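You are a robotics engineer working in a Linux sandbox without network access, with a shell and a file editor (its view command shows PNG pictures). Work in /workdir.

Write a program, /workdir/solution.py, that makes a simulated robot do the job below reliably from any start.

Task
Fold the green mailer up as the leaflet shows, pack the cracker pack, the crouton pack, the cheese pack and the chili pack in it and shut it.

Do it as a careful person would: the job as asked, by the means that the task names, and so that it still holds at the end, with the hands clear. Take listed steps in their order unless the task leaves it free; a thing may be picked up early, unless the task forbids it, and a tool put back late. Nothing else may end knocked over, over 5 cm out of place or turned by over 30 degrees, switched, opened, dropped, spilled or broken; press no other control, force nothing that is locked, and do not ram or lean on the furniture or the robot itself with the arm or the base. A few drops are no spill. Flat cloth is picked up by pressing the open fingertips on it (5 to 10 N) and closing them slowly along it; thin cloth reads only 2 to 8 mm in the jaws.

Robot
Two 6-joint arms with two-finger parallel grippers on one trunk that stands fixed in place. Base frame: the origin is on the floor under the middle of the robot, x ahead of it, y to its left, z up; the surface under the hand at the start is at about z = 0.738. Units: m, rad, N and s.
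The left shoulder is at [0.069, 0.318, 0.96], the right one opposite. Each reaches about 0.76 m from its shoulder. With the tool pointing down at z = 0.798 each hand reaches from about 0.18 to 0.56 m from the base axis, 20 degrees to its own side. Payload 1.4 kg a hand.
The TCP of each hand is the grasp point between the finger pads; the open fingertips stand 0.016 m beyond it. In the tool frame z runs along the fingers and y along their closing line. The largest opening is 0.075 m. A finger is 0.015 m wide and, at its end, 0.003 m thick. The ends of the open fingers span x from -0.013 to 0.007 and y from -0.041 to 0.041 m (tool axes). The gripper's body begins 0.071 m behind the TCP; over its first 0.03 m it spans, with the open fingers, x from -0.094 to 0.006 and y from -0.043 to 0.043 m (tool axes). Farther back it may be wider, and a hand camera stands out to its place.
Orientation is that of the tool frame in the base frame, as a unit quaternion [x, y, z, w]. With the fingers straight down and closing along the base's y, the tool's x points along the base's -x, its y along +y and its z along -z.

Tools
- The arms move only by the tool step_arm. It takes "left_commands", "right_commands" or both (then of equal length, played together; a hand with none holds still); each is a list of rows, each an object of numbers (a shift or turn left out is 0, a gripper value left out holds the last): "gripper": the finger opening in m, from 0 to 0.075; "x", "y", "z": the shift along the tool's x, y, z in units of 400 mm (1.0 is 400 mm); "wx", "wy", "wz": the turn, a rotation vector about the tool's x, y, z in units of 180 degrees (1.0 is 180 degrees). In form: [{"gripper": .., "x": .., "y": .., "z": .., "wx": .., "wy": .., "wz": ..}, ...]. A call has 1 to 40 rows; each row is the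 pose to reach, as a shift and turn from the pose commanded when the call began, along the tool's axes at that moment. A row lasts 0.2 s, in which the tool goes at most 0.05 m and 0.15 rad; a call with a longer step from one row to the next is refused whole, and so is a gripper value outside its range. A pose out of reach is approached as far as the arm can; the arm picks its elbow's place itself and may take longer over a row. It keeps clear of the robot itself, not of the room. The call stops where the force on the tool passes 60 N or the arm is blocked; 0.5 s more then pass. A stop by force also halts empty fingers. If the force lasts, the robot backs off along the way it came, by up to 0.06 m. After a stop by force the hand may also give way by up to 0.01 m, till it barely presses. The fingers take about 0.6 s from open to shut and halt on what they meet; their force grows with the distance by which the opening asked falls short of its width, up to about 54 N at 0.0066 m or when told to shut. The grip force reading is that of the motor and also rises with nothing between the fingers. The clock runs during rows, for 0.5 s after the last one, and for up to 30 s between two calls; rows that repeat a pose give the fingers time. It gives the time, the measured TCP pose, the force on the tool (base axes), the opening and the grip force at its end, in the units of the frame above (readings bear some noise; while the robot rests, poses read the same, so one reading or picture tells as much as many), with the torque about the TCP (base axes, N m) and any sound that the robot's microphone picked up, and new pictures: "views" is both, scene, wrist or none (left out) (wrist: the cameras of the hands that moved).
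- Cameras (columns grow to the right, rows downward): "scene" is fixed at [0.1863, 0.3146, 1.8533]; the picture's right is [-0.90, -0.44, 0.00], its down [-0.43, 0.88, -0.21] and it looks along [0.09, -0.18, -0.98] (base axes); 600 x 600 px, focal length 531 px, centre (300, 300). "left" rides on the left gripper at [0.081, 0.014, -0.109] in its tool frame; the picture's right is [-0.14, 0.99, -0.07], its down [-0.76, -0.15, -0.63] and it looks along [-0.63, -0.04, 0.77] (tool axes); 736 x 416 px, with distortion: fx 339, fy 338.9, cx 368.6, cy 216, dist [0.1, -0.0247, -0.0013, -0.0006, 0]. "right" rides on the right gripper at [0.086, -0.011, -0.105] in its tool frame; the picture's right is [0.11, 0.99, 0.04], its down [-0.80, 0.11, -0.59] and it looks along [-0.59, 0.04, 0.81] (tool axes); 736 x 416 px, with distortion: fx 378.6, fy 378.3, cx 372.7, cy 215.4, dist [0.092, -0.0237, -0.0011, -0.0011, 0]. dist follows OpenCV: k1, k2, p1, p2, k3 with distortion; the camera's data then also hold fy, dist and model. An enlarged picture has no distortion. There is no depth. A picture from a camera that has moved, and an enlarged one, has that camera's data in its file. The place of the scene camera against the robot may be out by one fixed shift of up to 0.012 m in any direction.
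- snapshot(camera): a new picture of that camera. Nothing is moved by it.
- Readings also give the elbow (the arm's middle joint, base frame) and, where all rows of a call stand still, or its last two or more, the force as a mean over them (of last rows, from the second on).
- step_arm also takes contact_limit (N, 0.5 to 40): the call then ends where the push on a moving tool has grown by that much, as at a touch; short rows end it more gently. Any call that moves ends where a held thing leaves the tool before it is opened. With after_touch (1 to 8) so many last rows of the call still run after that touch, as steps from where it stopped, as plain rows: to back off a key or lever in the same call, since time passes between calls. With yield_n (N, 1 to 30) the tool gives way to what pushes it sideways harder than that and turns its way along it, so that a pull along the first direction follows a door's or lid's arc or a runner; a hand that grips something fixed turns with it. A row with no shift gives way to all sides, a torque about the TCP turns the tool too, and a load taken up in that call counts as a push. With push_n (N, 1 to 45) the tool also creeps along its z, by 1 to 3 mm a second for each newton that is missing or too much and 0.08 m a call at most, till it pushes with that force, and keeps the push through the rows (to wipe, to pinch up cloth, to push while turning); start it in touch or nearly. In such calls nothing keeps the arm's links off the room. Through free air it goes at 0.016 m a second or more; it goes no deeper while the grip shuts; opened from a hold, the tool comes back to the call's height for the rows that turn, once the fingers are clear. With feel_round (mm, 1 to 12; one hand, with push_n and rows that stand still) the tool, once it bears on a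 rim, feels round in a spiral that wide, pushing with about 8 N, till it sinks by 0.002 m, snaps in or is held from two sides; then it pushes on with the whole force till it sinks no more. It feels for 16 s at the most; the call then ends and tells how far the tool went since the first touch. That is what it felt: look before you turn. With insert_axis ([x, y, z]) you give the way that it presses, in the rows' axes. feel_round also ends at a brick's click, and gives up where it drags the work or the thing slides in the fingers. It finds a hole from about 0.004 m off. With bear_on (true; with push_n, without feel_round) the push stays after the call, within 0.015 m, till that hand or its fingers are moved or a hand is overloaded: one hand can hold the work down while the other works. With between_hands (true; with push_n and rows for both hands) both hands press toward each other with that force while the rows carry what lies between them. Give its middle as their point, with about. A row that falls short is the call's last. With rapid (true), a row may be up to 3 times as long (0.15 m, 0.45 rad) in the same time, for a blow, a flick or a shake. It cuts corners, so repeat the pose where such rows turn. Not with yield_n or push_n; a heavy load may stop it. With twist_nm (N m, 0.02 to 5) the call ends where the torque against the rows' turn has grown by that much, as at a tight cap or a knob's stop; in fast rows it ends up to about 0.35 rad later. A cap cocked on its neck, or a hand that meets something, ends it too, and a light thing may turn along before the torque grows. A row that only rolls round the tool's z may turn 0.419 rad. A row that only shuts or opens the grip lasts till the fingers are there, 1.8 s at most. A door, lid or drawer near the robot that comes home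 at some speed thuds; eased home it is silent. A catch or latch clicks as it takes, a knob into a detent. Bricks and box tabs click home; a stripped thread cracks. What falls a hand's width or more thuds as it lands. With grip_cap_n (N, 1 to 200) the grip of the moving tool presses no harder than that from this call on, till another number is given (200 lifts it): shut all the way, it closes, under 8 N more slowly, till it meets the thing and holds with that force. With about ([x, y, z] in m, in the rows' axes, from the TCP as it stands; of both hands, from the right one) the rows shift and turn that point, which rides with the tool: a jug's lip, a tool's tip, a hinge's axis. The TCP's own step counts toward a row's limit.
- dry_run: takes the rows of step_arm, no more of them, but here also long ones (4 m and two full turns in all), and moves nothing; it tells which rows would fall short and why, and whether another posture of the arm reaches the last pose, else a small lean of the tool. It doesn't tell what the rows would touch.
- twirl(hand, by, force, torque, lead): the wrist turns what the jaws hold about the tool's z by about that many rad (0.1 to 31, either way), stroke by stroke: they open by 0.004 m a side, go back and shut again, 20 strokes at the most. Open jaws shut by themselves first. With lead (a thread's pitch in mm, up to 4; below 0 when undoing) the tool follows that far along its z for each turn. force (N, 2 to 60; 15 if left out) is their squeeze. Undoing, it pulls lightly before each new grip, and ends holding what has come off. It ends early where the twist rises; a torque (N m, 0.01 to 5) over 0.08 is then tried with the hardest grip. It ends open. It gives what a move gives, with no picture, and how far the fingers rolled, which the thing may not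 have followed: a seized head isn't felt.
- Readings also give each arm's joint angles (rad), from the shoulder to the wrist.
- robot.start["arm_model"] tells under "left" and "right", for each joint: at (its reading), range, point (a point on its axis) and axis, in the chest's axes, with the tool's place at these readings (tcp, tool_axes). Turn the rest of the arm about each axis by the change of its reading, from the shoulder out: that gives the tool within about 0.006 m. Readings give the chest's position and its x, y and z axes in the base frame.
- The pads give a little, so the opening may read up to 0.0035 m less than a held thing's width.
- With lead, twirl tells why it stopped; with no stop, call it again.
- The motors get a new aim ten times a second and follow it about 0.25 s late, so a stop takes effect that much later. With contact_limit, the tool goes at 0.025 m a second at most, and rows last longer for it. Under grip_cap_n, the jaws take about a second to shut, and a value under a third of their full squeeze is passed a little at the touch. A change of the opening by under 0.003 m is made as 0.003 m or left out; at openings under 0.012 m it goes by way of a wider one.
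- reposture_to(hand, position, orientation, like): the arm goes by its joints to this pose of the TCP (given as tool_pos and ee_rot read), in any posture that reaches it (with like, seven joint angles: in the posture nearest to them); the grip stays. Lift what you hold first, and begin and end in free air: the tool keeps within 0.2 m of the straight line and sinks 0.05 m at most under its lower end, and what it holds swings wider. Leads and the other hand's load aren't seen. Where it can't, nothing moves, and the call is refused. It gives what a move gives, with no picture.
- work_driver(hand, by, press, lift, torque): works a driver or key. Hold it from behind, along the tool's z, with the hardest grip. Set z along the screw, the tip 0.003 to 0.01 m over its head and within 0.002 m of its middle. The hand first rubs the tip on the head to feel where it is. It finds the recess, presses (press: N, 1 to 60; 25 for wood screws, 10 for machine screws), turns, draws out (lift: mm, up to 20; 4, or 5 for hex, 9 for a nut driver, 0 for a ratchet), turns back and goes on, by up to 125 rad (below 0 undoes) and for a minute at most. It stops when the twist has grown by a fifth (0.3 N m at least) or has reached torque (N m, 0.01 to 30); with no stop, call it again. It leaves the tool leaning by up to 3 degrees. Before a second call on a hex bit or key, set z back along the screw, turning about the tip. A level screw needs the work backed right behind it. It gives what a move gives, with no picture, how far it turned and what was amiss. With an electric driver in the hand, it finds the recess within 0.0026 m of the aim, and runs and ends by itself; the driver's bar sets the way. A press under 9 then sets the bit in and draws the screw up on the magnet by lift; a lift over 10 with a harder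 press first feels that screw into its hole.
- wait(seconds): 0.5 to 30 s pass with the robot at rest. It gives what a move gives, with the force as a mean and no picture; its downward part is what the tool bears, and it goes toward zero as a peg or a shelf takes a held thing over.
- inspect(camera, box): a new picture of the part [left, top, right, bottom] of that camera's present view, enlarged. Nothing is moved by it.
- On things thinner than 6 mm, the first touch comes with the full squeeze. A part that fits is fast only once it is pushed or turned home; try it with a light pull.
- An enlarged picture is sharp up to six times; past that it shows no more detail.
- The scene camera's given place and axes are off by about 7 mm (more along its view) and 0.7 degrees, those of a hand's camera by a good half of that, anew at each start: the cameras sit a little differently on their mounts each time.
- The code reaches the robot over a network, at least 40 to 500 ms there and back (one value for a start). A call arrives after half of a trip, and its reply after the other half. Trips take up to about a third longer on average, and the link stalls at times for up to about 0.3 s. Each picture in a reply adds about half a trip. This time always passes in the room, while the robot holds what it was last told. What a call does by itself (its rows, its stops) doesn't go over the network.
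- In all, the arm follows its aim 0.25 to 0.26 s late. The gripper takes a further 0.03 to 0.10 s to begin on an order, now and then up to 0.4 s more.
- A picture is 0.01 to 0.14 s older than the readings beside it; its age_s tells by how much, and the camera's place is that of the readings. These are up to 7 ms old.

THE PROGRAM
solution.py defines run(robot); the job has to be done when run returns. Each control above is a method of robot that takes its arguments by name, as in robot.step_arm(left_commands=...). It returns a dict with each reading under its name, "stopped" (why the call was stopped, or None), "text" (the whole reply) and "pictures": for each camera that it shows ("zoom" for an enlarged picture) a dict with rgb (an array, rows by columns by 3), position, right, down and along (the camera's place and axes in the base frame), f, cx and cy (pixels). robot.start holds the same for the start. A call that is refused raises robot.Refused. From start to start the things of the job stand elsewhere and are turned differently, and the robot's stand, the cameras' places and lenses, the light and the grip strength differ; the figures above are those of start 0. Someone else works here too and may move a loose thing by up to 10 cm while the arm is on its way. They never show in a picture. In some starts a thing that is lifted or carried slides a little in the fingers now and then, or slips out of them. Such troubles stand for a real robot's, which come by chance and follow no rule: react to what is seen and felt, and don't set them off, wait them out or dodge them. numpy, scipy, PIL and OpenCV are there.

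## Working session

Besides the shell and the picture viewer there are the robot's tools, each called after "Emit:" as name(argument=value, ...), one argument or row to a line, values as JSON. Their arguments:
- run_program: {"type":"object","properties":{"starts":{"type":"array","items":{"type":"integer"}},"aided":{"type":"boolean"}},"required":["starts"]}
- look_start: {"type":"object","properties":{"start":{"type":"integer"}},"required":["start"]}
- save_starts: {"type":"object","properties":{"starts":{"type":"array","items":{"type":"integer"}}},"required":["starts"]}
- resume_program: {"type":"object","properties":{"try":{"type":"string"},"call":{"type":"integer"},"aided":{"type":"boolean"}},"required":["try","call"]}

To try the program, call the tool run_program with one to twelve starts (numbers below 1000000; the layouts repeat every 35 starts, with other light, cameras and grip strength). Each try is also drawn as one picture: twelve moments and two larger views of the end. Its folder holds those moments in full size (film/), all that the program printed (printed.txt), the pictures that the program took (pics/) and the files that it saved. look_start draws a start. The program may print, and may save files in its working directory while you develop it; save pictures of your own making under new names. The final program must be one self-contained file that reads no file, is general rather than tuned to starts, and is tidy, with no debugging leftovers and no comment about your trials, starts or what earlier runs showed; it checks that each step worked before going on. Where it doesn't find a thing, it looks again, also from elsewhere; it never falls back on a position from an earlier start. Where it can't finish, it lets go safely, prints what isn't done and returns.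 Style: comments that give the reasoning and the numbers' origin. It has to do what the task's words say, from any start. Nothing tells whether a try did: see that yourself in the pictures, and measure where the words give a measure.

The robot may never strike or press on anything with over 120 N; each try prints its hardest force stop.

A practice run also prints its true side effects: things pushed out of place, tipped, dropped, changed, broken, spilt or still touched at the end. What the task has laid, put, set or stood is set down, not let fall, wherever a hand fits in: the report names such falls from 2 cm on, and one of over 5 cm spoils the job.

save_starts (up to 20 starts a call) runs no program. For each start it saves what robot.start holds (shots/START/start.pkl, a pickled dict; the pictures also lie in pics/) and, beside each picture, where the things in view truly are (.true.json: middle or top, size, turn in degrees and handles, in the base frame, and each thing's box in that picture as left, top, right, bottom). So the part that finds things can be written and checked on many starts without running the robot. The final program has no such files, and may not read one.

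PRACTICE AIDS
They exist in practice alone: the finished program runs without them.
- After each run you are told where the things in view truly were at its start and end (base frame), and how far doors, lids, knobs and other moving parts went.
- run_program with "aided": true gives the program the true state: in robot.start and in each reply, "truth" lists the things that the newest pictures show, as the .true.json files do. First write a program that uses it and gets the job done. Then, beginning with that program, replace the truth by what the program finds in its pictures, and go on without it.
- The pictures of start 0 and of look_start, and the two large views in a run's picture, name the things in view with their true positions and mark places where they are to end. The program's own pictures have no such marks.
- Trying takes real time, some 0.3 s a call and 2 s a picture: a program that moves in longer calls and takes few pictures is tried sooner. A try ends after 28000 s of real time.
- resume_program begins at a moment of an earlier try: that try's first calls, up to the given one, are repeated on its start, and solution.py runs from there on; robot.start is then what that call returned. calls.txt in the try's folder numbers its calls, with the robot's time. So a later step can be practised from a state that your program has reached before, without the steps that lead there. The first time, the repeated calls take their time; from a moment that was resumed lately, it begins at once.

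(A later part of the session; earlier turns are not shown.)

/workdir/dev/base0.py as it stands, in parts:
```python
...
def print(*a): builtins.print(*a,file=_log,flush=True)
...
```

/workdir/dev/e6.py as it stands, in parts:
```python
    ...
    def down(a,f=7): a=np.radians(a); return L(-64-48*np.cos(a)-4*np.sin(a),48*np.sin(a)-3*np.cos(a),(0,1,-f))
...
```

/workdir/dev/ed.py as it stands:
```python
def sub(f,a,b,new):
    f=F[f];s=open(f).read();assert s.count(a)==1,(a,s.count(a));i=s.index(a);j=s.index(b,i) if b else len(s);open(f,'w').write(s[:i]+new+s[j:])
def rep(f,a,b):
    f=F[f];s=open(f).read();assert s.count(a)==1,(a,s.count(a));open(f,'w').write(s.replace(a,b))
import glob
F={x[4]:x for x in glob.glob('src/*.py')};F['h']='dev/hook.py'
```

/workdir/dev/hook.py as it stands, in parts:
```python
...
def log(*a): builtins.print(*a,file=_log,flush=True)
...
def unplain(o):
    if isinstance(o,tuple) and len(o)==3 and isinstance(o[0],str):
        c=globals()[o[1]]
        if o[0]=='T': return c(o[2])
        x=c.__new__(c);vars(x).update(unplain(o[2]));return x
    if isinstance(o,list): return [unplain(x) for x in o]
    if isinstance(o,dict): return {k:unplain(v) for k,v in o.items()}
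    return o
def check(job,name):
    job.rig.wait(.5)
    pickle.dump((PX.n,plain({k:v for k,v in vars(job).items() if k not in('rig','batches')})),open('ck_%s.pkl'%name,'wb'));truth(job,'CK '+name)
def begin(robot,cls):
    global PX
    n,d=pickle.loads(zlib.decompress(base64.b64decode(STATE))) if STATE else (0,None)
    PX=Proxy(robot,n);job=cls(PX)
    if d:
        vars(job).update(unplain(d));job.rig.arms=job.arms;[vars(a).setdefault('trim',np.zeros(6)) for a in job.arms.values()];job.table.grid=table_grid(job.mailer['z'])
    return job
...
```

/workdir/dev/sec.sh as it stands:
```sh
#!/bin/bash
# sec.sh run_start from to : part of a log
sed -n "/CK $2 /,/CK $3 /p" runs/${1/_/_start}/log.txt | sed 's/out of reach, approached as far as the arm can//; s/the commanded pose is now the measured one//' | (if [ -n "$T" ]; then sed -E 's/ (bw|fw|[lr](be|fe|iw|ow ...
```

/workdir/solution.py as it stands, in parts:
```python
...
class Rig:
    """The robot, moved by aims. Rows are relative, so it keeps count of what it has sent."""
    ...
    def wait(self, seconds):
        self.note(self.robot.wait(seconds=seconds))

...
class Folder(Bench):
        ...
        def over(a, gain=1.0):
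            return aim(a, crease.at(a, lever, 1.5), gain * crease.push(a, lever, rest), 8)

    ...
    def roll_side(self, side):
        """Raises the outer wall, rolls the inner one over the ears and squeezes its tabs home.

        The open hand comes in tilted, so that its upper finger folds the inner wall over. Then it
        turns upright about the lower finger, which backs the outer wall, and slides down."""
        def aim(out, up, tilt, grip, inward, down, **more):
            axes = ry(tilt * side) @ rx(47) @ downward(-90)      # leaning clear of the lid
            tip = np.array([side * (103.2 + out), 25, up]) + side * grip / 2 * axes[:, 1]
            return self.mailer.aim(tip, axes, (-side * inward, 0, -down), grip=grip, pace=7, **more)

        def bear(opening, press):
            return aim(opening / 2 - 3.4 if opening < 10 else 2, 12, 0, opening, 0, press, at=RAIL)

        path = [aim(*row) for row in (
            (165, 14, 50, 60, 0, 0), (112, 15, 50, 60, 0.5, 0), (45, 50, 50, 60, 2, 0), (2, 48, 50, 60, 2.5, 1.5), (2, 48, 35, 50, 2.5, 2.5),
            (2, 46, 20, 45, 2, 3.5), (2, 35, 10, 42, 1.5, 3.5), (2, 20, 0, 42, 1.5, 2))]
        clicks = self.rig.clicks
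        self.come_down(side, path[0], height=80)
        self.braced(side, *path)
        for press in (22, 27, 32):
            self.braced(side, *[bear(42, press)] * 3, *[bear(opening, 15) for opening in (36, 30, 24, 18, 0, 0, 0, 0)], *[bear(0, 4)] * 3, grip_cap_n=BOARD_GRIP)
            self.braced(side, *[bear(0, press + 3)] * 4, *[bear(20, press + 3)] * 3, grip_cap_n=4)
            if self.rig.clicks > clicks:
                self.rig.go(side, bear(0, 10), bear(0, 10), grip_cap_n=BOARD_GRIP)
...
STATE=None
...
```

```bash
cd /workdir && cat > dev/build.py <<'EOF'
import sys,glob,base64,zlib,pickle,os
# build.py final | build.py exp [runprefix[,runprefix] checkpoint]
src=''.join(open(f).read() for f in sorted(glob.glob('src/*.py')))
if sys.argv[1]!='final':
    st=[]
    if len(sys.argv)>2:
        for f in [f for r in sys.argv[2].split(',') for c in sys.argv[3].split(',') for f in sorted(glob.glob('runs/%s/ck_%s.pkl'%(r if 'start' in r else r+'*',c)))]:
            b=open(f,'rb').read();st.append((f.split('ck_')[1][:-4],base64.b64encode(zlib.compress(b)).decode()));print(f.split('/')[1],st[-1][0],pickle.loads(b)[0],end='; ')
    src+='STATE=%r\nCK=None\n%s\n'%(st,os.environ.get('X',''))+open('dev/hook.py').read()+open('dev/%s.py'%sys.argv[1]).read()
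open('solution.py','w').write(src.rstrip()+'\n');compile(src,'solution.py','exec')
EOF
python3 - <<'EOF'
exec(open('dev/ed.py').read())
rep('h','''    global PX
    n,d=pickle.loads(zlib.decompress(base64.b64decode(STATE))) if STATE else (0,None)
''','''    global PX,CK
    n,d=0,None
    if STATE and robot.start['t']>0:
        g=Rig(robot);C=[(c,)+pickle.loads(zlib.decompress(base64.b64decode(s))) for c,s in STATE]
        CK,n,d=min(C,key=lambda c:abs(c[2].get('_t',robot.start['t'])-robot.start['t'])+sum(abs(unplain(c[2]['arms'])[s].read-g.arms[s].read).sum() for s in g.arms));log('CK',CK,'resumed',n)
''')
rep('h','''    job.rig.wait(.5)
''','''    job.rig.wait(.5);job._t=PX.last['t']
''')
rep('d','''            (165, 14, 50, 60, 0, 0), (112, 15, 50, 60, 0.5, 0), (45, 50, 50, 60, 2, 0), (2, 48, 50, 60, 2.5, 1.5), (2, 48, 35, 50, 2.5, 2.5),
            (2, 46, 20, 45, 2, 3.5), (2, 35, 10, 42, 1.5, 3.5), (2, 20, 0, 42, 1.5, 2))]''','''            (160, 12, 50, 0, 0, 0), (112, 12, 50, 0, 0.5, 0), (90, 55, 50, 0, 1, -0.8),
            (65, 62, 50, 36, 1.5, -0.5), (45, 50, 50, 60, 2, 0), (2, 48, 50, 60, 2.5, 1.5),
            (2, 48, 35, 50, 2.5, 2.5), (2, 46, 20, 45, 2, 3.5), (2, 35, 10, 42, 1.5, 3.5),
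            (2, 20, 0, 42, 1.5, 2))]''')
rep('d','''        The open hand comes in tilted, so that its upper finger folds the inner wall over. Then it
        turns upright about the lower finger, which backs the outer wall, and slides down."""''','''        The shut hand comes under the flap tilted, and opens as it lifts, so that its upper finger
        folds the inner wall over. Then it turns upright about the lower finger, which backs the
        outer wall, and slides down."""''')
EOF
cat src/c_setup.py
```

```text
# ---------------------------------------------------------------- getting ready

CAMERA = np.array([83.0, 0.0, -123.0])           # of a hand: tool axes, from the tip
SIGHT = 30.0       # the angle from the fingers' line at which it sees best between them
NOMINAL_TABLE = 738.0
WORK_X = 395       # of the middle of the floor: there the arms have most room for every fold
PACK_GRIP = 4.0    # thin cartons of a few grams: ample to hold them, too little to crush them
# The ways to hold a pack, the best first: how far the hand leans to its camera's side, and
# whether it grips the ends. Leaning farther, the camera or the fingers' slope meets the table.
ANY_HOLD = tuple(product((20, 10, 30, 0, 38, -15, 45, -28), (False, True)))


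def distance(one, other):
    return np.hypot(one["x"] - other["x"], one["y"] - other["y"])


def plan_pushes(blank, goal, table):
    """A few pushes on its edges that bring the flat blank to the goal: (point, way, poses).

    A fingertip slides on the board as easily as the board on the table, so it can't be dragged.
    Pushed slowly, its middle (60 mm toward the lid) goes along the force, and it turns by the
    force's lever over the square of its radius of gyration (150 mm). Places are complex here."""
    def pose_of(thing):
        return complex(*thing.at(0, 60, 0)[:2]), np.exp(1j * np.radians(thing["yaw"]))

    def miss(place, spin):
        return np.hypot(abs(place - end), 170 * np.angle(spin / end_spin))

    edges = [(233.8, 180), (233.8 + 50j, 180), (205 + 59.5j, -90), (205 - 59.5j, 90),
             (159.5 + 95j, 180), (159.5 - 95j, 180), (30 - 126.4j, 90), (85 - 126.4j, 90),
             (146 + 205j, 180), (87.7 + 278j, 180), (45 + 309.6j, -90)]
    edges += [(-np.conj(point), 180 - normal) for point, normal in edges]
    points, ways = np.array([(point - 60j, np.exp(1j * np.radians(normal + slant)))
                             for point, normal in edges for slant in (-14, 0, 14)]).T[..., None]
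    curl = (np.conj(points) * ways).imag / 150 ** 2 + 1e-9
    spins = np.exp(1j * curl * np.r_[0:40:8, 40:161:15] / abs(ways + 1j * curl * points))
    shifts = ways * (spins - 1) / (1j * curl)
    hull = cv2.convexHull(np.float32(CORNERS[:, :2]))[:, 0] @ (1, 1j) - 60j
    ahead = np.exp(-1j * np.radians(table.yaw))
    (end, end_spin), start = pose_of(goal), pose_of(blank)
    # It may come within 5 mm of the leaflet, or stay as near as it is.
    limit = max(table.leaflet - 5, ((start[0] + start[1] * hull) * ahead).real.max() + 1)
    beam, best = [(*start, [])], (miss(*start), [])
    for depth in range(1, 7):
        place, spin = np.array([state[:2] for state in beam]).T[..., None, None]
        place, spin = place + spin * shifts, spin * spins
        finger = place + spin * (points - 12 * ways)
        depth_of = (finger * ahead).real
        allowed = ((finger.real > 205) & (depth_of < table.leaflet - 60)
                   & ((place * ahead).real > table.edge + 70)
                   & (((place[..., None] + spin[..., None] * hull) * ahead).real.max(-1) < limit))
        # All through a push, one arm reaches the finger's place, either on the table or off it.
        allowed = np.any([np.logical_and.accumulate(
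            allowed & ground & (abs(abs(finger - shoulder) - 392) < 182), -1)
            for shoulder in (60 + 300j, 60 - 300j)
            for ground in (depth_of > table.edge + 15, depth_of < table.edge - 35)], 0)
        misses = np.where(allowed, miss(place, spin), np.inf)
        misses[..., 0] = np.inf
        order = np.argsort(misses, None)[:np.isfinite(misses).sum()]
        if not len(order):
            break
        kinds = (np.round(place / 20) + 1000 * np.round(np.angle(spin) / 0.1)).flat[order]
        kept = order[np.sort(np.unique(kinds, return_index=True)[1])[:150]]
        beam = [(place[b, k, n], spin[b, k, n], beam[b][2] + [(k, place[b, k, :n + 1], spin[b, k, :n + 1])])
                for b, k, n in zip(*np.unravel_index(kept, misses.shape))]
        # One more push has to gain 7 mm, and a miss of 8 mm is as good as none.
        best = min(best, (max(miss(*beam[0][:2]), 8) + 7 * depth, beam[0][2]), key=lambda plan: plan[0])
    return [(np.array([points[k, 0].real, points[k, 0].imag + 60, 0]),
             np.array([ways[k, 0].real, ways[k, 0].imag, 0]),
             [blank.but(dict(x=p.real, y=p.imag, yaw=np.angle(s, deg=True)))
              for p, s in zip(places - 60j * turns, turns)]) for k, places, turns in best[1]]


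class Bench:
    """The robot at its table: looking, calibrating, and moving the blank and the packs about."""

    def __init__(self, robot):
        self.rig = Rig(robot)
        self.arms = self.rig.arms
        self.mailer = Mailer(x=400, z=NOMINAL_TABLE, yaw=-90)    # only where to look at first
        self.table, self.batches, self.packs = None, [], []
        self.load = None               # the hand that holds a pack, and the aim it took it up at

    def outlook(self, side, target=None):
        """The hand's place out of the way, from which its camera looks at the target."""
        target = self.mailer.at(0, 0, 30) if target is None else target
        camera = np.array([190.0, -265.0 * side, self.mailer["z"] + 310])
        ray = target - camera
        lean = np.clip(np.degrees(np.arctan2(np.hypot(*ray[:2]), -ray[2])) - SIGHT, 8, 60)
        axes = rz(np.clip(heading(ray), -80, 80)) @ ry(-lean) @ downward(180)
        return Aim(camera - axes @ CAMERA, axes, grip=75, swing=True, pace=40)

    def withdraw(self, target=None, sides=(LEFT, RIGHT)):
        self.rig.move({side: [self.outlook(side, target)] * 2 for side in sides})
        for side in sides:
            self.rig.anchor(side)

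    def lookout(self, side, bearing):
        """A high place from which the hand's camera sweeps the table at a bearing outward."""
        axes = rz(-side * bearing) @ downward(180)
        return Aim(self.arms[side].shoulder - 215 * axes[:, 0] + 20 * UP, axes, grip=75, swing=True, pace=40)

    def locate_blank(self):
        """Finds the flat blank anew, with whichever camera shows it."""
        for side, bearing in ((0, 0), (LEFT, -35), (RIGHT, -35), (LEFT, 15), (RIGHT, 15)):
            if side:
                self.rig.move({side: [self.lookout(side, bearing)], -side: [self.lookout(-side, 15)]})
            view = self.rig.view(side) if side else self.rig.overview()
            blank = find_blank(view, self.mailer["z"])
            if blank:
                self.mailer = blank.fitted([view], STANCE)
                return
        raise Trouble("the flat mailer is nowhere to be seen")

    def sighting_places(self, side, count):
        """Places from which the hand's camera sees the blank, in postures far apart."""
        arm, dice, aims = self.arms[side], np.random.default_rng(len(self.batches)), []
        bearing = heading(self.mailer.at(0, 0, 0) - arm.shoulder)
        for lean, tilt, roll, x, y, reach in dice.uniform((-10, -45, -95, -50, 0, 250),
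                                                          (40, 45, 95, 50, 90, 420), (600, 6)):
            axes = rz(bearing) @ ry(-lean) @ rx(tilt) @ downward(180 + roll)
            ray = axes @ (-sin(SIGHT), 0, cos(SIGHT))
            camera = self.mailer.at(x, y, 0) - reach * ray
            aim = Aim(camera - axes @ CAMERA, axes, grip=75, swing=True, pace=40)
            wrist = aim.tip - axes @ WRIST_TO_TIP
            # Well over the table, and clear of the leaflet, the robot's chest and the other arm.
            if (ray[2] < -0.62 and aim.tip[2] > self.mailer["z"] + 90 and arm.margin(aim) > 0.1
                    and all(200 < p[0] < 580 and side * p[1] < 190 for p in (aim.tip, camera, wrist))):
                aims.append(aim)
        postures = np.array([arm.command(aim) for aim in aims]) * (2, 2, 1.5, 1.5, 1.5, 0.7)
        chosen = [0]
        while len(chosen) < count:
            chosen.append(np.linalg.norm(postures[:, None] - postures[chosen], axis=-1).min(1).argmax())
        return [aims[i] for i in sorted(chosen, key=lambda i: postures[i, 5])]

    def calibrate(self, count):
        """Learns both arms' errors from pictures of the flat blank, which it also locates."""
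        for _ in range(3):
            views = []
            for side in (LEFT, RIGHT):
                self.rig.go(-side, self.lookout(-side, 45))
                for aim in self.sighting_places(side, count) + [self.outlook(side)]:
                    self.rig.go(side, aim, aim)
                    views.append(self.rig.view(side))
            self.rig.go(RIGHT, self.lookout(RIGHT, 15))
            # The fits are made twice: the second starts so near that it can't go astray.
            for _ in range(2):
                sightings = [(view, sight_blank(view, self.mailer)) for view in views]
                batch = [(view, *seen) for view, seen in sightings if seen]
                if batch:
                    self.mailer = calibrate(list(self.arms.values()), self.batches + [batch])
            batch = [(view, place, axes) for view, place, axes in batch
                     if np.linalg.norm(self.mailer.local(view.position + view.axes @ place)) < 4]
            # They disagree if someone has moved the blank meanwhile.
            if len(batch) >= 0.8 * len(views):
                self.batches.append(batch)
                return views
            self.locate_blank()
        raise Trouble("the hands' cameras don't agree on where the mailer lies")

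    def survey(self):
        """Calibrates the arms and maps the table."""
        self.rig.move({side: [self.lookout(side, 15)] for side in self.arms})
        for side in self.arms:
            self.rig.anchor(side)
        self.locate_blank()
        self.table = Table(self.calibrate(7) + self.sweep(), self.mailer)
        self.packs = self.table.packs
        self.take_stock()

    def sweep(self):
        """Views of the whole table."""
        views = []
        for bearings in ((55, -45), (15, -10), (-25, 25)):
            self.rig.move({side: [self.lookout(side, bearing)] * 2
                           for side, bearing in zip((LEFT, RIGHT), bearings)})
            views += [self.rig.view(side) for side in self.arms]
        self.withdraw(np.array([550, 0, self.mailer["z"]]))
        return views + [self.rig.view(side) for side in self.arms] + [self.rig.overview()]

    # ------------------------------------------------------------ laying the blank out

    def workplace(self):
        """Where the blank is best folded: between the arms, its lid away from them."""
        table, options = self.table, []
        for x in range(300, 530, 5):
            for y in range(-60, 61, 10):
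                for yaw in range(-125, -54, 5):
                    blank = self.mailer.but(dict(x=x, y=y, yaw=yaw))
                    ahead = blank.at(0, 0, 0) @ table.ahead + CORNERS @ (table.ahead @ blank.axes)
                    # The blank keeps off the leaflet, a hand fits between it and the chest, and
                    # the walls lie on the table where they are held down.
                    lacks = [12 - (table.leaflet - ahead.max()), (210 - blank.at(0, -126, 0)[0]) / 2]
                    lacks += [table.edge - blank.at(side * a, b, 0) @ table.ahead
                              for side in (LEFT, RIGHT) for a, b in ((0, -122), (100, -80), (235, 0))]
                    options.append((20 * np.maximum(lacks, 0).sum() + abs(x - WORK_X) + 1.5 * abs(y)
                                    + 6 * abs(yaw + 90), len(options), blank))
        return min(options)[2]

    def nudge_blank(self, point, way, poses):
        """Pushes the blank's edge at this point with a fingertip, so that it takes the poses."""
        def path(side, bearing, lean):
            aims = []
            for pose, back in [(poses[0], 16)] + [(pose, 3) for pose in poses]:
                tip = pose.at(*(point - back * way))
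                tip -= 12 * UP * (tip @ self.table.ahead < self.table.edge - 15)   # an overhang droops
                out = heading(tip - self.arms[side].shoulder)
                axes = rz(out) @ ry(-lean) @ rz(-out) @ pose.axes @ downward(heading(way) + bearing)
                aims.append(Aim(tip, axes, pose.axes @ way * 1.2 * bool(aims) - 2 * UP, pace=9))
            return min(self.arms[side].margin(*aims), 0.2) - lean / 300, side, aims

        # Any side of the fingers may lead but their sloping one, which would ride up.
        _, side, aims = max((path(side, bearing, lean) for side in self.arms for lean in (0, 10, 20)
                             for bearing in (90, -90, 45, -45, 0)), key=lambda option: option[0])
        self.rig.go(-side, self.lookout(-side, 15))
        self.come_down(side, aims[0], *aims)
        self.lift_off(side, 70 * UP)

    def come_down(self, side, *aims, height=90):
        """Brings the hand over the first aim, where the fingers take their opening, and on."""
        self.rig.go(side, aims[0].shifted(height * UP, force=0 * UP, swing=True, pace=40))
        self.rig.go(side, *[aims[0].shifted(10 * UP, force=0 * UP, pace=25)] * 2)
        self.rig.settle(side)
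        return self.rig.go(side, *aims)

    def lift_off(self, side, by):
        """Takes the force off where the hand stands, so that it flicks nothing, and leaves."""
        arm = self.arms[side]
        eased = Aim(*arm.place(), grip=arm.aim.grip, pace=10)
        self.rig.go(side, eased, eased.shifted(by * 0.2), eased.shifted(by, pace=30))

    def find_again(self):
        """Updates the flat blank's pose."""
        self.withdraw(self.mailer.at(0, 40, 0))
        views = [self.rig.view(side) for side in self.arms]
        guesses = [self.mailer] + [find_blank(view, self.mailer["z"]) for view in views]
        self.mailer = min((guess.fitted(views, STANCE) for guess in guesses if guess),
                          key=lambda blank: blank.mismatch(views))

    def lay_out(self):
        """Clears the workplace of packs and slides the blank there."""
        goal = self.workplace()
        for _ in range(25):
            pushes = plan_pushes(self.mailer, goal, self.table)
            if self.clear_way([pose for push in pushes for pose in push[2]] + [goal],
                              pushes[0][2] if pushes else [self.mailer]):
                self.find_again()
            elif pushes:
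                self.nudge_blank(*pushes[0])
                self.find_again()
            else:
                break
        self.calibrate(5)

    # ------------------------------------------------------------ handling the packs

    def grasps(self, pack, side, holds):
        """The aims for the best of these holds that the hand can take, its tips 5 mm off the ground.

        The jaws open 75 mm, so they clear the ends of a pack of up to 67."""
        for lean, endwise in holds:
            aims = [pack.aim((0, 0, 5), rz(end + 90 * endwise) @ ry(lean) @ downward(0), grip=75)
                    for end in (0, 180) if pack["length"] < 67 or not endwise or len(holds) == 1]
            aims = [aim for aim in aims if self.arms[side].margin(aim, aim.shifted(60 * UP)) > 0.1
                    and (aim.tip + aim.axes @ CAMERA)[0] > 200      # the chest reaches to x = 160
                    and not any(self.mailer.in_way_of(aim.shifted(up * UP)) for up in (0, 40, 80))]
            if aims:
                return aims
        return []

    def nearer_arm(self, pack):
        return LEFT if pack["y"] > 0 else RIGHT

    def reach_for(self, side, tip, **more):
        """An aim at this point with the fingers as steep as the arm's reach lets them be."""
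        arm = self.arms[side]
        for lean in range(10, 66, 5):
            aim = Aim(tip, rz(heading(tip - arm.shoulder)) @ ry(-lean) @ downward(180 + side * 80), **more)
            if arm.margin(aim) > 0.05:
                break
        return aim

    def sight_pack(self, pack, side):
        """Updates the pack from the hand's present view; False if that doesn't show it."""
        others = [other for other in self.packs if other is not pack]
        found = packs_in(self.rig.view(side), pack["z"], [other for other in others if other["stowed"]])
        found = [seen for seen in found if distance(seen, pack) < 160
                 and all(distance(seen, other) > 35 for other in others if not other["stowed"])]
        if found:
            pack.update(min(found, key=lambda seen: distance(seen, pack)))
        return bool(found)

    def stray_packs(self, known):
        """Searches the whole table for packs other than the known ones."""
        return [seen for seen in Table(self.sweep(), self.mailer).packs
                if distance(seen, self.mailer) > 85 and all(distance(seen, pack) > 45 for pack in known)]

    def approach(self, pack, side, holds):
        """Looks at the pack from over it, or else from farther off. False if it isn't seen."""
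        if self.arms[-side].aim.tip[2] < pack["z"] + 150:
            self.withdraw(sides=[-side])
        grasps = self.grasps(pack, side, holds) or self.grasps(pack, side, ANY_HOLD)
        # From a hand that leans far to its camera's side, the pack's top shows only its gloss.
        over = next((aim for aim in grasps if aim.axes[2, 0] > -sin(25)),
                    self.reach_for(side, pack.at(0, 0, PACK_HEIGHT), grip=75))
        over = over.shifted(over.axes @ (22, 0, -85))
        while self.mailer.in_way_of(over.shifted(-15 * UP)) or over.tip[2] < pack["z"] + 60:
            over = over.shifted(15 * UP)
        self.rig.go(side, replace(over, swing=True), over)
        if self.sight_pack(pack, side):
            return True
        self.withdraw(pack.at(0, 0, 0), [side])
        return self.sight_pack(pack, side)

    def shove(self, pack, side):
        """Slides a pack that can't be gripped where it lies toward free table in easy reach."""
        arm, options = self.arms[side], []
        for bearing in range(0, 360, 30):
            # The leaning fingers are laid over its edge, which they hook.
            way = pack.axes @ rz(bearing)[:, 0]
            rim = min(np.array([pack["length"], pack["width"]]) / 2 / np.abs(way @ pack.axes + 1e-6)[:2])
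            hook = pack.at(0, 0, PACK_HEIGHT - 6) - (rim + 14) * way
            aims = [self.reach_for(side, hook + 30 * UP, swing=True, pace=20),
                    self.reach_for(side, hook, force=-1.5 * UP, pace=6),
                    self.reach_for(side, hook + 90 * way, force=way - 1.5 * UP, pace=8)]
            spots = pack.at(0, 0, 0) + np.outer((25, 50, 75), way)
            lacks = [45 - self.table.clearance([self.mailer], spots), 50 - self.table.room(spots)]
            lacks += [70 - np.linalg.norm(spots - other.at(0, 0, 0), axis=1)
                      for other in self.packs if other is not pack]
            cost = (np.linalg.norm((spots[-1] - arm.shoulder)[:2] - (360, 0))
                    + 2 * np.maximum(lacks, 0).sum() + 1000 * max(-arm.margin(*aims), 0)
                    + 500 * sum(map(self.mailer.in_way_of, aims)))
            options.append((cost, bearing, aims))
        self.rig.go(side, *min(options)[2])
        self.lift_off(side, 70 * UP)

    def holds(self, pack, side):
        """Pads and carton give, so the jaws read up to 7 mm less than the size they span."""
        return -12 < self.arms[side].width - pack["span"] < 5

    def pick(self, pack, holds=ANY_HOLD):
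        """Takes the pack up; returns the hand's side, and its aim in the pack's own frame."""
        for _ in range(16):
            side, before = self.nearer_arm(pack), copy(pack)
            arm = self.arms[side]
            if not self.approach(pack, side, holds):
                strays = self.stray_packs([other for other in self.packs if other is not pack])
                if not strays:
                    raise Trouble("a pack is no longer to be seen")
                found = min(strays, key=lambda seen: distance(seen, pack))
                pack.update({name: found[name] for name in STANCE})
                continue
            if distance(pack, before) > 15 or abs(wrap(pack["yaw"] - before["yaw"], 180)) > 15:
                continue
            grasps = self.grasps(pack, side, holds)
            if not grasps:
                if self.grasps(pack, side, ANY_HOLD):
                    self.set_aside(pack, [self.mailer])
                else:
                    self.shove(pack, side)
                continue
            grasp = max(grasps, key=lambda aim: np.trace(aim.axes.T @ arm.aim.axes))
            hold = Aim(pack.local(grasp.tip), pack.axes.T @ grasp.axes)
            pack["span"] = np.abs(hold.axes[:2, 1]) @ (pack["length"], pack["width"])
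            self.rig.go(side, grasp.shifted(30 * UP, swing=True), grasp.shifted(24 * UP))
            self.rig.settle(side)
            self.rig.go(side, replace(grasp, pace=10), grasp)
            # A finger that has come down on the pack stands 12 mm too high.
            if arm.place()[0][2] < grasp.tip[2] + 8:
                shut = replace(grasp, grip=0, pace=15)
                self.rig.go(side, shut, grip_cap_n=PACK_GRIP)
                if self.holds(pack, side):
                    self.rig.go(side, shut.shifted(15 * UP))
                    if self.holds(pack, side):
                        self.load, arm.lost_at = (side, shut), None
                        return side, hold
                self.rig.go(side, shut, shut, grasp)
            self.rig.go(side, grasp.shifted(45 * UP))
        raise Trouble("a pack won't be picked up")

    def carry(self, pack, side, *aims):
        """Leads the held pack along. False if it slips out; it is then to be sought there."""
        arm = self.arms[side]
        self.rig.go(side, *aims)
        if not self.holds(pack, side):
            pack["x"], pack["y"], _ = arm.place()[0] if arm.lost_at is None else arm.lost_at
            self.load = None
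        return self.holds(pack, side)

    def set_down(self, side, aim, opening, height=8):
        """Lowers the held pack toward this aim till it bears on something, and lets go.

        A free hand lags by up to 3 mm; 5 mm of lag are about 1 N more on the pack."""
        arm = self.arms[side]
        for up in range(height, -9, -4):
            self.rig.go(side, aim.shifted(up * UP, pace=12))
            if arm.place()[0][2] > arm.aim.tip[2] + 5:
                break
        self.rig.go(side, arm.aim.shifted(3 * UP, grip=opening))
        self.load = None
        self.rig.go(side, arm.aim, arm.aim.shifted(32 * UP, pace=10))

    def set_aside(self, pack, route):
        """Moves the pack to free table in easy reach, well off these poses of the mailer."""
        side, hold = self.pick(pack)
        arm, grid = self.arms[side], self.table.grid
        reach = np.linalg.norm((grid - arm.shoulder)[..., :2], axis=-1)
        lacks = [(120 - self.table.clearance(route, grid)) / 2, 60 - self.table.room(grid),
                 reach - 500, 290 - reach, 320 - grid[..., 0]]
        lacks += [110 - np.linalg.norm(grid - other.at(0, 0, 0), axis=-1)
                  for other in self.packs if other is not pack]
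        cost = 40 * np.maximum(lacks, 0).sum(0) + np.linalg.norm(grid[..., :2] - (420, -330 * side), axis=-1)
        spot = grid.reshape(-1, 3)[cost.argmin()]
        # It is carried over the other packs, and over the tray's walls if it lay near them.
        height = 85 if self.mailer["front wall"] and distance(pack, self.mailer) < 200 else 35
        yaw = heading(arm.shoulder - spot) - heading(hold.axes[:, 0])
        pack.update(x=spot[0], y=spot[1], yaw=yaw, moves=pack["moves"] + 1)
        aim = pack.aim(hold.tip, hold.axes)
        if self.carry(pack, side, self.load[1].shifted(height * UP),
                      aim.shifted(height * UP, swing=True, pace=25), aim.shifted(20 * UP)):
            self.set_down(side, aim, 75)
        self.rig.go(side, aim.shifted(90 * UP, grip=75))

    def take_stock(self):
        """Looks at each pack from near, which tells its size and that it is one."""
        for _ in range(3):
            for pack in [pack for pack in self.packs if not pack["sure"]]:
                side = self.nearer_arm(pack)
                pack["sure"] = self.approach(pack, side, ANY_HOLD)
                self.withdraw(sides=[side])
            self.packs = [pack for pack in self.packs if pack["sure"]]
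            if len(self.packs) == 4:
                return
            self.packs += self.stray_packs(self.packs)
        raise Trouble("there aren't four packs to be seen")

    def clear_way(self, route, next_poses):
        """Sets the packs that lie near the blank's next poses aside, off all its route.

        Tells whether there were any."""
        near = [pack for pack in self.packs
                if pack["moves"] < 3 and self.table.clearance(next_poses, pack.at(0, 0, 0)) < 75]
        for pack in sorted(near, key=lambda pack: pack["x"]):
            self.set_aside(pack, route)
        return bool(near)
```

```bash
cd /workdir && cat src/e_pack.py src/f_shut.py
```

```text
# ---------------------------------------------------------------- packing

class Packer(Folder):
    """Lays the packs flat in the tray, their lengths along it: the larger two at the back and
    the smaller two before them. That leaves room at the walls for the lid's wings and flap."""

    def berth(self, pack, side, column, held_off):
        """The aim that sets the pack down, which is held this far off its middle.

        The hand leans toward the robot, or its wrist would meet the standing lid: in the back
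        row by tilting the pack on its front edge. Neighbours are 8 mm apart."""
        if pack["endwise"]:
            return self.mailer.aim((37 * column, held_off - 21, BOARD + 5), rx(20) @ downward(-90))
        x = (pack["length"] / 2 + 4) * column - held_off * side
        tip = (x, 57 - pack["width"], BOARD) + rx(20) @ (0, pack["width"] / 2, 5)
        return self.mailer.aim(tip, rx(20) @ ry(20 * side) @ downward(90 * side - 90))

    def held_off(self, side):
        """How far the middle of the pack, held level, lies from the fingertips toward the camera."""
        tip, axes = self.arms[side].place()
        for seen in packs_in(self.rig.view(side), tip[2] - 5):
            off = seen.at(0, 0, 5) - tip
            if np.linalg.norm(off) < 25:
                return off @ rz(heading(axes[:, 0]))[:, 0]
        return 0.0

    def stow(self, pack, column):
        """Carries the pack to its berth; False if it slipped out on the way."""
        def hover(x, **more):
            tip = self.mailer.at(x, -25 * pack["endwise"], 88)
            return replace(self.berth(pack, side, column, 0), tip=tip, pace=25, **more)

        side, hold = self.pick(pack, [(20, pack["endwise"])])
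        arm = self.arms[side]
        level = self.mailer.axes @ rx(0 if pack["endwise"] else -20) @ self.mailer.axes.T
        beside = replace(hover(210 * side), axes=level @ hover(0).axes)
        rise = 80 if distance(pack, self.mailer) < 200 else 25
        if not self.carry(pack, side, arm.aim.shifted(rise * UP), replace(beside, swing=True), beside):
            return False
        off = self.held_off(side)
        if not self.carry(pack, side, *[hover(40 * column)] * 2):
            return False
        self.measure([self.rig.view(hand) for hand in self.arms])
        berth = self.berth(pack, side, column, off)
        if not self.carry(pack, side, hover(40 * column),
                          *[berth.shifted(self.mailer.axes @ (0, -6, 28), pace=15)] * 2):
            return False
        self.rig.settle(side)
        self.set_down(side, berth, arm.width + 12)
        self.rig.go(side, hover(40 * column, grip=arm.aim.grip), hover(190 * side, grip=arm.aim.grip))
        pack["x"], pack["y"], _ = berth.tip + off * berth.axes[:, 0]
        pack.update(yaw=self.mailer["yaw"], stowed=True)
        return True

    def covers_floor(self, pack, views):
        """Whether some view shows mostly other than green board where the pack is to lie."""
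        shapes = [pack.draw(view) * view.free for view in views]
        return any(np.sum(shape * (1 - view.mask)) > 0.55 * shape.sum() > 100
                   for shape, view in zip(shapes, views))

    def pack_up(self):
        self.packs.sort(key=lambda pack: -pack["length"] * pack["width"])
        for endwise, row in enumerate((self.packs[:2], self.packs[2:])):
            for column, pack in zip((LEFT, RIGHT), sorted(row, key=lambda pack: -pack["y"])):
                pack["endwise"] = endwise
                for _ in range(6):
                    pack["stowed"] = False
                    self.square_up(45)
                    if not self.stow(pack, column):
                        for side in self.arms:
                            self.let_go(side)
                    views = self.look(also=("lid",))
                    if pack["stowed"] and self.covers_floor(pack, views):
                        break
                else:
                    raise Trouble("a pack won't stay in the fingers")


# ---------------------------------------------------------------- shutting

RIM = 66.0                             # the height of the tray's walls
HINGE = Crease((0, 64, 64.6), UP, 184, np.array([0.0, -1.0, 0.0]))      # of the lid
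SHUT_X = 460       # any nearer, the hands that turn the lid would bring their cameras to the chest


def flap_edge(lid, flap):
    """The middle of the tuck flap's free edge at these angles."""
    return HINGE.at(lid, 124.6) + 58 * HINGE.along(lid + flap)


def flat_on(lean):
    """Axes of the left hand that turn its fingers' flat side to the tray, leaning off it."""
    return rx(lean) @ ry(-35) @ downward(180)


class Closer(Packer):
    """Shuts the lid with its wings and its tuck flap inside. The right hand holds the mailer,
    and the left one works near it, or the mailer would swivel."""

    def wing_aim(self, side, wing, lid, press=0, **more):
        """The aim that grips a wing by its corner. The hand stands 38 degrees off the crease, which
        its sloping side must not cross, and leans 77 at most, or its camera meets the table."""
        folded = rx(lid) @ rz(-side * wing)
        axes = folded @ ry(min(38, 77 - lid) * side) @ downward(90 * side - 90)
        tip = HINGE.centre + (92.2 * side, 0, 0) + folded @ (40 * side, 0, 90) + axes @ (3, 0, 10)
        return self.mailer.aim(tip, axes, -press * UP, pace=6, **more)

    def take_wing(self, side):
        name = SIDE_NAME[side] + " lid wing"
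        for _ in range(3):
            self.come_down(side, self.wing_aim(side, self.mailer[name], self.mailer["lid"], grip=36), height=50)
            if self.pinch(side):
                return
            self.lift_off(side, 60 * UP)
            self.look([side], also=("lid", name))
        raise Trouble(f"the {name} won't be gripped")

    def leave_wing(self, side):
        eased = Aim(*self.arms[side].place(), pace=8)
        self.rig.go(side, eased, replace(eased, grip=12))
        self.rig.go(side, *[eased.shifted(self.mailer.axes @ by, grip=12) for by in (
            (0, -32, 10), (50 * side, -32, 15), (110 * side, -20, 70))])
        self.withdraw(sides=[side])

    def lid_aim(self, lid, press, x=60):
        """The right fingertips bear on the lid. Pushing straight down they would slide off it,
        and square to it they would shove the mailer away; so they push in between."""
        return self.mailer.aim(HINGE.at(lid, 98, 2) + (x, 0, 0), ry(40) @ downward(-90),
                               press * HINGE.along(150 + lid / 3), pace=5)

    def wings_in(self):
        """Both hands fold the wings and by them bring the lid half down, where they enter the
        tray. The lid would spring up again, so the right hand changes over to keep it down."""
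        def both(*rows, **options):
            self.rig.move({side: [self.wing_aim(side, *row) for row in rows] for side in self.arms},
                          **options)

        for side in (RIGHT, LEFT):
            self.take_wing(side)
        both(*[(wing, 0, 0.5) for wing in np.linspace(0, 95, 9)])
        self.mailer.update({"left lid wing": 89, "right lid wing": 89}, **self.square(SHUT_X))
        both((95, 0), (95, 0, 1), (95, 10, 2), (95, 20, 2), (95, 30, 3))
        # For the last of the way the grip is light, so that the wings can turn in it.
        both((95, 30, 3), (94, 40, 4), *[(92, 52, 5)] * 10, grip_cap_n=5)
        self.leave_wing(RIGHT)
        self.look([RIGHT], lid=(0, 70))
        if self.mailer["lid"] < 36:
            raise Trouble("the lid's wings won't enter the tray")
        self.come_down(RIGHT, *[self.lid_aim(self.mailer["lid"], f) for f in (0, 3.5, 3.5)], height=75)
        self.leave_wing(LEFT)

    def press_lid(self):
        """Presses the lid down all the way, the right hand being on it."""
        self.rig.go(RIGHT, *[self.lid_aim(a, 4) for a in np.linspace(self.mailer["lid"], 88, 4)],
                    *[self.lid_aim(90, 18)] * 3)

    def bend_flap(self):
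        """Bends the flap of the shut lid down over the front wall, which breaks its crease."""
        def aim(angle, share=1.0):
            return self.mailer.aim(edge.at(angle, 32, 4), flat_on(10), share * edge.push(angle, 32, 80), pace=6)

        edge = Crease((35, -65.5, 64), UP, 175, HINGE.up)
        self.press_lid()
        self.come_down(LEFT, aim(75), *map(aim, np.linspace(90, 145, 5)), aim(145), height=60)
        self.rig.go(LEFT, aim(125, 0.3), aim(90, 0),
                    aim(75).shifted(self.mailer.axes @ (-80, -40, 70), pace=20))
        self.withdraw(sides=[LEFT])
        self.rig.go(RIGHT, self.lid_aim(88, 3), self.lid_aim(72, 1), self.lid_aim(55, 0))
        self.let_go(RIGHT)

    def shoehorn(self):
        """Folds the flap under by its edge, with the side of the left fingers, and sets these just
        inside the front wall, where they will guide it down."""
        def aim(y, z, lean, push, lift=0.0):
            return self.mailer.aim((42, y, z), flat_on(lean), (0, push, lift), pace=5)

        rim = self.mailer.aim((99, 0, RIM), ry(40) @ downward(-90), pace=10)
        self.rig.go(RIGHT, rim.shifted(rim.axes @ (0, 0, -70), swing=True, pace=40))
        self.come_down(RIGHT, *[replace(rim, force=-f * UP) for f in (0, 3, 25)], height=12)
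        _, y, z = flap_edge(self.mailer["lid"], self.mailer["tuck flap"]) - (0, 4, 12)
        self.come_down(LEFT, aim(y - 18, z, 0, 0), height=60)
        # The crease yields at 3.7 N square to the flap's edge; end on, it takes more at first.
        push = 3.7
        self.braced(LEFT, aim(y, z, 0, 2), aim(y + 8, z - 2, 0, 5.5, -1), aim(-78, 82, 10, 4.2))
        for _ in range(4):
            self.braced(LEFT, *[aim(-50, 78, 17, push, 0.7)] * 2)
            lag = -50 - self.mailer.local(self.arms[LEFT].place()[0])[1]
            if lag < 2.5:
                break
            push += min(0.25 * lag, 2)
        self.braced(LEFT, aim(-50, 60, 17, push, -0.5), *[aim(-51, 48, 17, push - 1, -1.5)] * 2,
                    *[aim(-55, 48, 22, 0, -1)] * 3)
        self.lift_off(RIGHT, self.mailer.axes @ (40, 0, 100))

    def tuck_in(self):
        self.shoehorn()
        # At 72 degrees the flap is 20 mm down in the tray, and the fingers must make room.
        self.come_down(RIGHT, *[self.lid_aim(*row) for row in (
            (56, 0), (62, 4), (68, 6), (72, 7), (72, 7))], height=45)
        horn = self.arms[LEFT].aim
        self.rig.go(LEFT, horn.shifted(self.mailer.axes @ (0, -12, 40), force=2 * UP),
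                    horn.shifted(self.mailer.axes @ (-70, -35, 90), pace=25))
        self.rig.go(RIGHT, self.lid_aim(82, 7), *[self.lid_aim(90, 9)] * 3)
        self.let_go(RIGHT)

    def shut(self):
        self.square_up(20)
        self.wings_in()
        self.bend_flap()
        pressed = False
        for _ in range(8):
            self.look(lid=(35, 95), tuck_flap=(-5, 110))
            lid, flap = self.mailer["lid"], self.mailer["tuck flap"]
            # The lid stays down this far only if the flap is in the tray and holds it.
            if lid > 87 and pressed:
                return
            pressed = lid > 80 or lid + flap > 170
            if pressed:
                self.come_down(RIGHT, *[self.lid_aim(a, f, 0) for a, f in (
                    (lid - 4, 0), (lid, 4), (90, 15), (90, 15))], height=50)
                self.let_go(RIGHT)
            elif lid < 55 or flap < 8:
                self.come_down(RIGHT, self.lid_aim(lid, 0), height=75)
                self.bend_flap()
            else:
                self.tuck_in()
        raise Trouble("the lid won't stay shut")


# ---------------------------------------------------------------- the job

class Job(Closer):
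    def steps(self):
        return [("finding the mailer and the packs", self.survey),
                ("laying the mailer out", self.lay_out),
                ("folding the mailer up", self.fold_tray),
                ("packing the four packs", self.pack_up),
                ("shutting the lid", self.shut)]

    def give_up(self):
        """Puts back what is held and takes the hands away, as far as they can still be moved."""
        for side in self.arms:
            with suppress(Trouble, self.rig.robot.Refused):
                if self.load and self.load[0] == side:
                    home = self.load[1]
                    self.rig.go(side, self.arms[side].aim.shifted(80 * UP), home.shifted(80 * UP, swing=True))
                    self.set_down(side, home, 75)
                self.let_go(side)


def run(robot):
    job = Job(robot)
    steps = job.steps()
    for done, (_, step) in enumerate(steps):
        try:
            step()
        except (Trouble, robot.Refused) as trouble:
            job.give_up()
            print(f"Stopped, as {trouble}. Not done: {', '.join(what for what, _ in steps[done:])}.")
            return
    print("The mailer is folded, packed and shut.")
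```

```bash
cd /workdir && W=170 bash dev/sec.sh 066_5 laid beL | grep -E "LOOK|CK|TROUBLE" ; ls runs/066_start5/ov*
```

```text
CK laid #215 t=371 est(394.9 5.9 -92.8) d(6.1 1.1 -0.1 -0.2) tilt0 
LOOK 0.1s #221 t=384 est(394.7 4.6 -93.0) d(6.3 3.4 -0.1 0.0) tilt0 
LOOK 0.2s #230 t=401 est(395.4 4.9 -92.9) d(5.6 3.1 -0.1 -0.1) tilt0 lbe=14/13 
LOOK 0.2s #242 t=425 est(395.3 5.4 -93.1) d(5.7 2.6 -0.1 0.1) tilt0 lbe=92/63 
LOOK 0.2s #251 t=445 est(395.7 5.4 -92.8) d(5.3 2.6 -0.1 -0.2) tilt0 lbe=102/63 
LOOK 0.2s #261 t=466 est(394.8 4.8 -92.9) d(6.2 3.2 -0.1 -0.1) tilt0 lbe=104/63 
LOOK 0.2s #271 t=486 est(394.9 5.1 -93.1) d(6.1 2.9 -0.1 0.1) tilt0 lbe=104/62 
LOOK 0.2s #282 t=508 est(394.5 4.6 -93.0) d(6.5 3.4 -0.1 -0.0) tilt0 lbe=104/62 
LOOK 0.2s #292 t=529 est(394.8 5.0 -92.9) d(6.2 3.0 -0.1 -0.1) tilt0 lbe=104/63 
LOOK 0.2s #301 t=548 est(395.7 5.3 -92.8) d(5.3 2.7 -0.1 -0.2) tilt0 lbe=104/62 
LOOK 0.2s #311 t=570 est(394.7 5.6 -93.0) d(6.3 2.4 -0.1 0.0) tilt0 lbe=104/63 
LOOK 0.3s #323 t=591 est(394.9 4.9 -92.9) d(6.1 3.1 -0.1 -0.1) tilt0 lbe=104/63 
TROUBLE the left back ear won't stay folded
runs/066_start5/ov_221_look.jpg
runs/066_start5/ov_230_look.jpg
runs/066_start5/ov_242_look.jpg
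runs/066_start5/ov_251_look.jpg
runs/066_start5/ov_261_look.jpg
runs/066_start5/ov_271_look.jpg
runs/066_start5/ov_282_look.jpg
runs/066_start5/ov_292_look.jpg
runs/066_start5/ov_301_look.jpg
runs/066_start5/ov_311_look.jpg
runs/066_start5/ov_323_look.jpg
```

```bash
cd /workdir && python3 -c "
import cv2,pickle,zlib,numpy as np
d=pickle.loads(zlib.decompress(open('runs/066_start5/lk_242.pkz','rb').read()))
a=cv2.imdecode(d['views'][0]['rgb'],1)[...,::-1];b=cv2.imread('runs/066_start5/ov_242_look.jpg')
cv2.imwrite('tmp/z.png',np.vstack([a[:300],b[:300]]))"; python3 dev/build.py full 066 lsR
```

```text
066_start1 lsR 353; 066_start10 lsR 396; 066_start12 lsR 363; 066_start17 lsR 439; 066_start3 lsR 360; 
```

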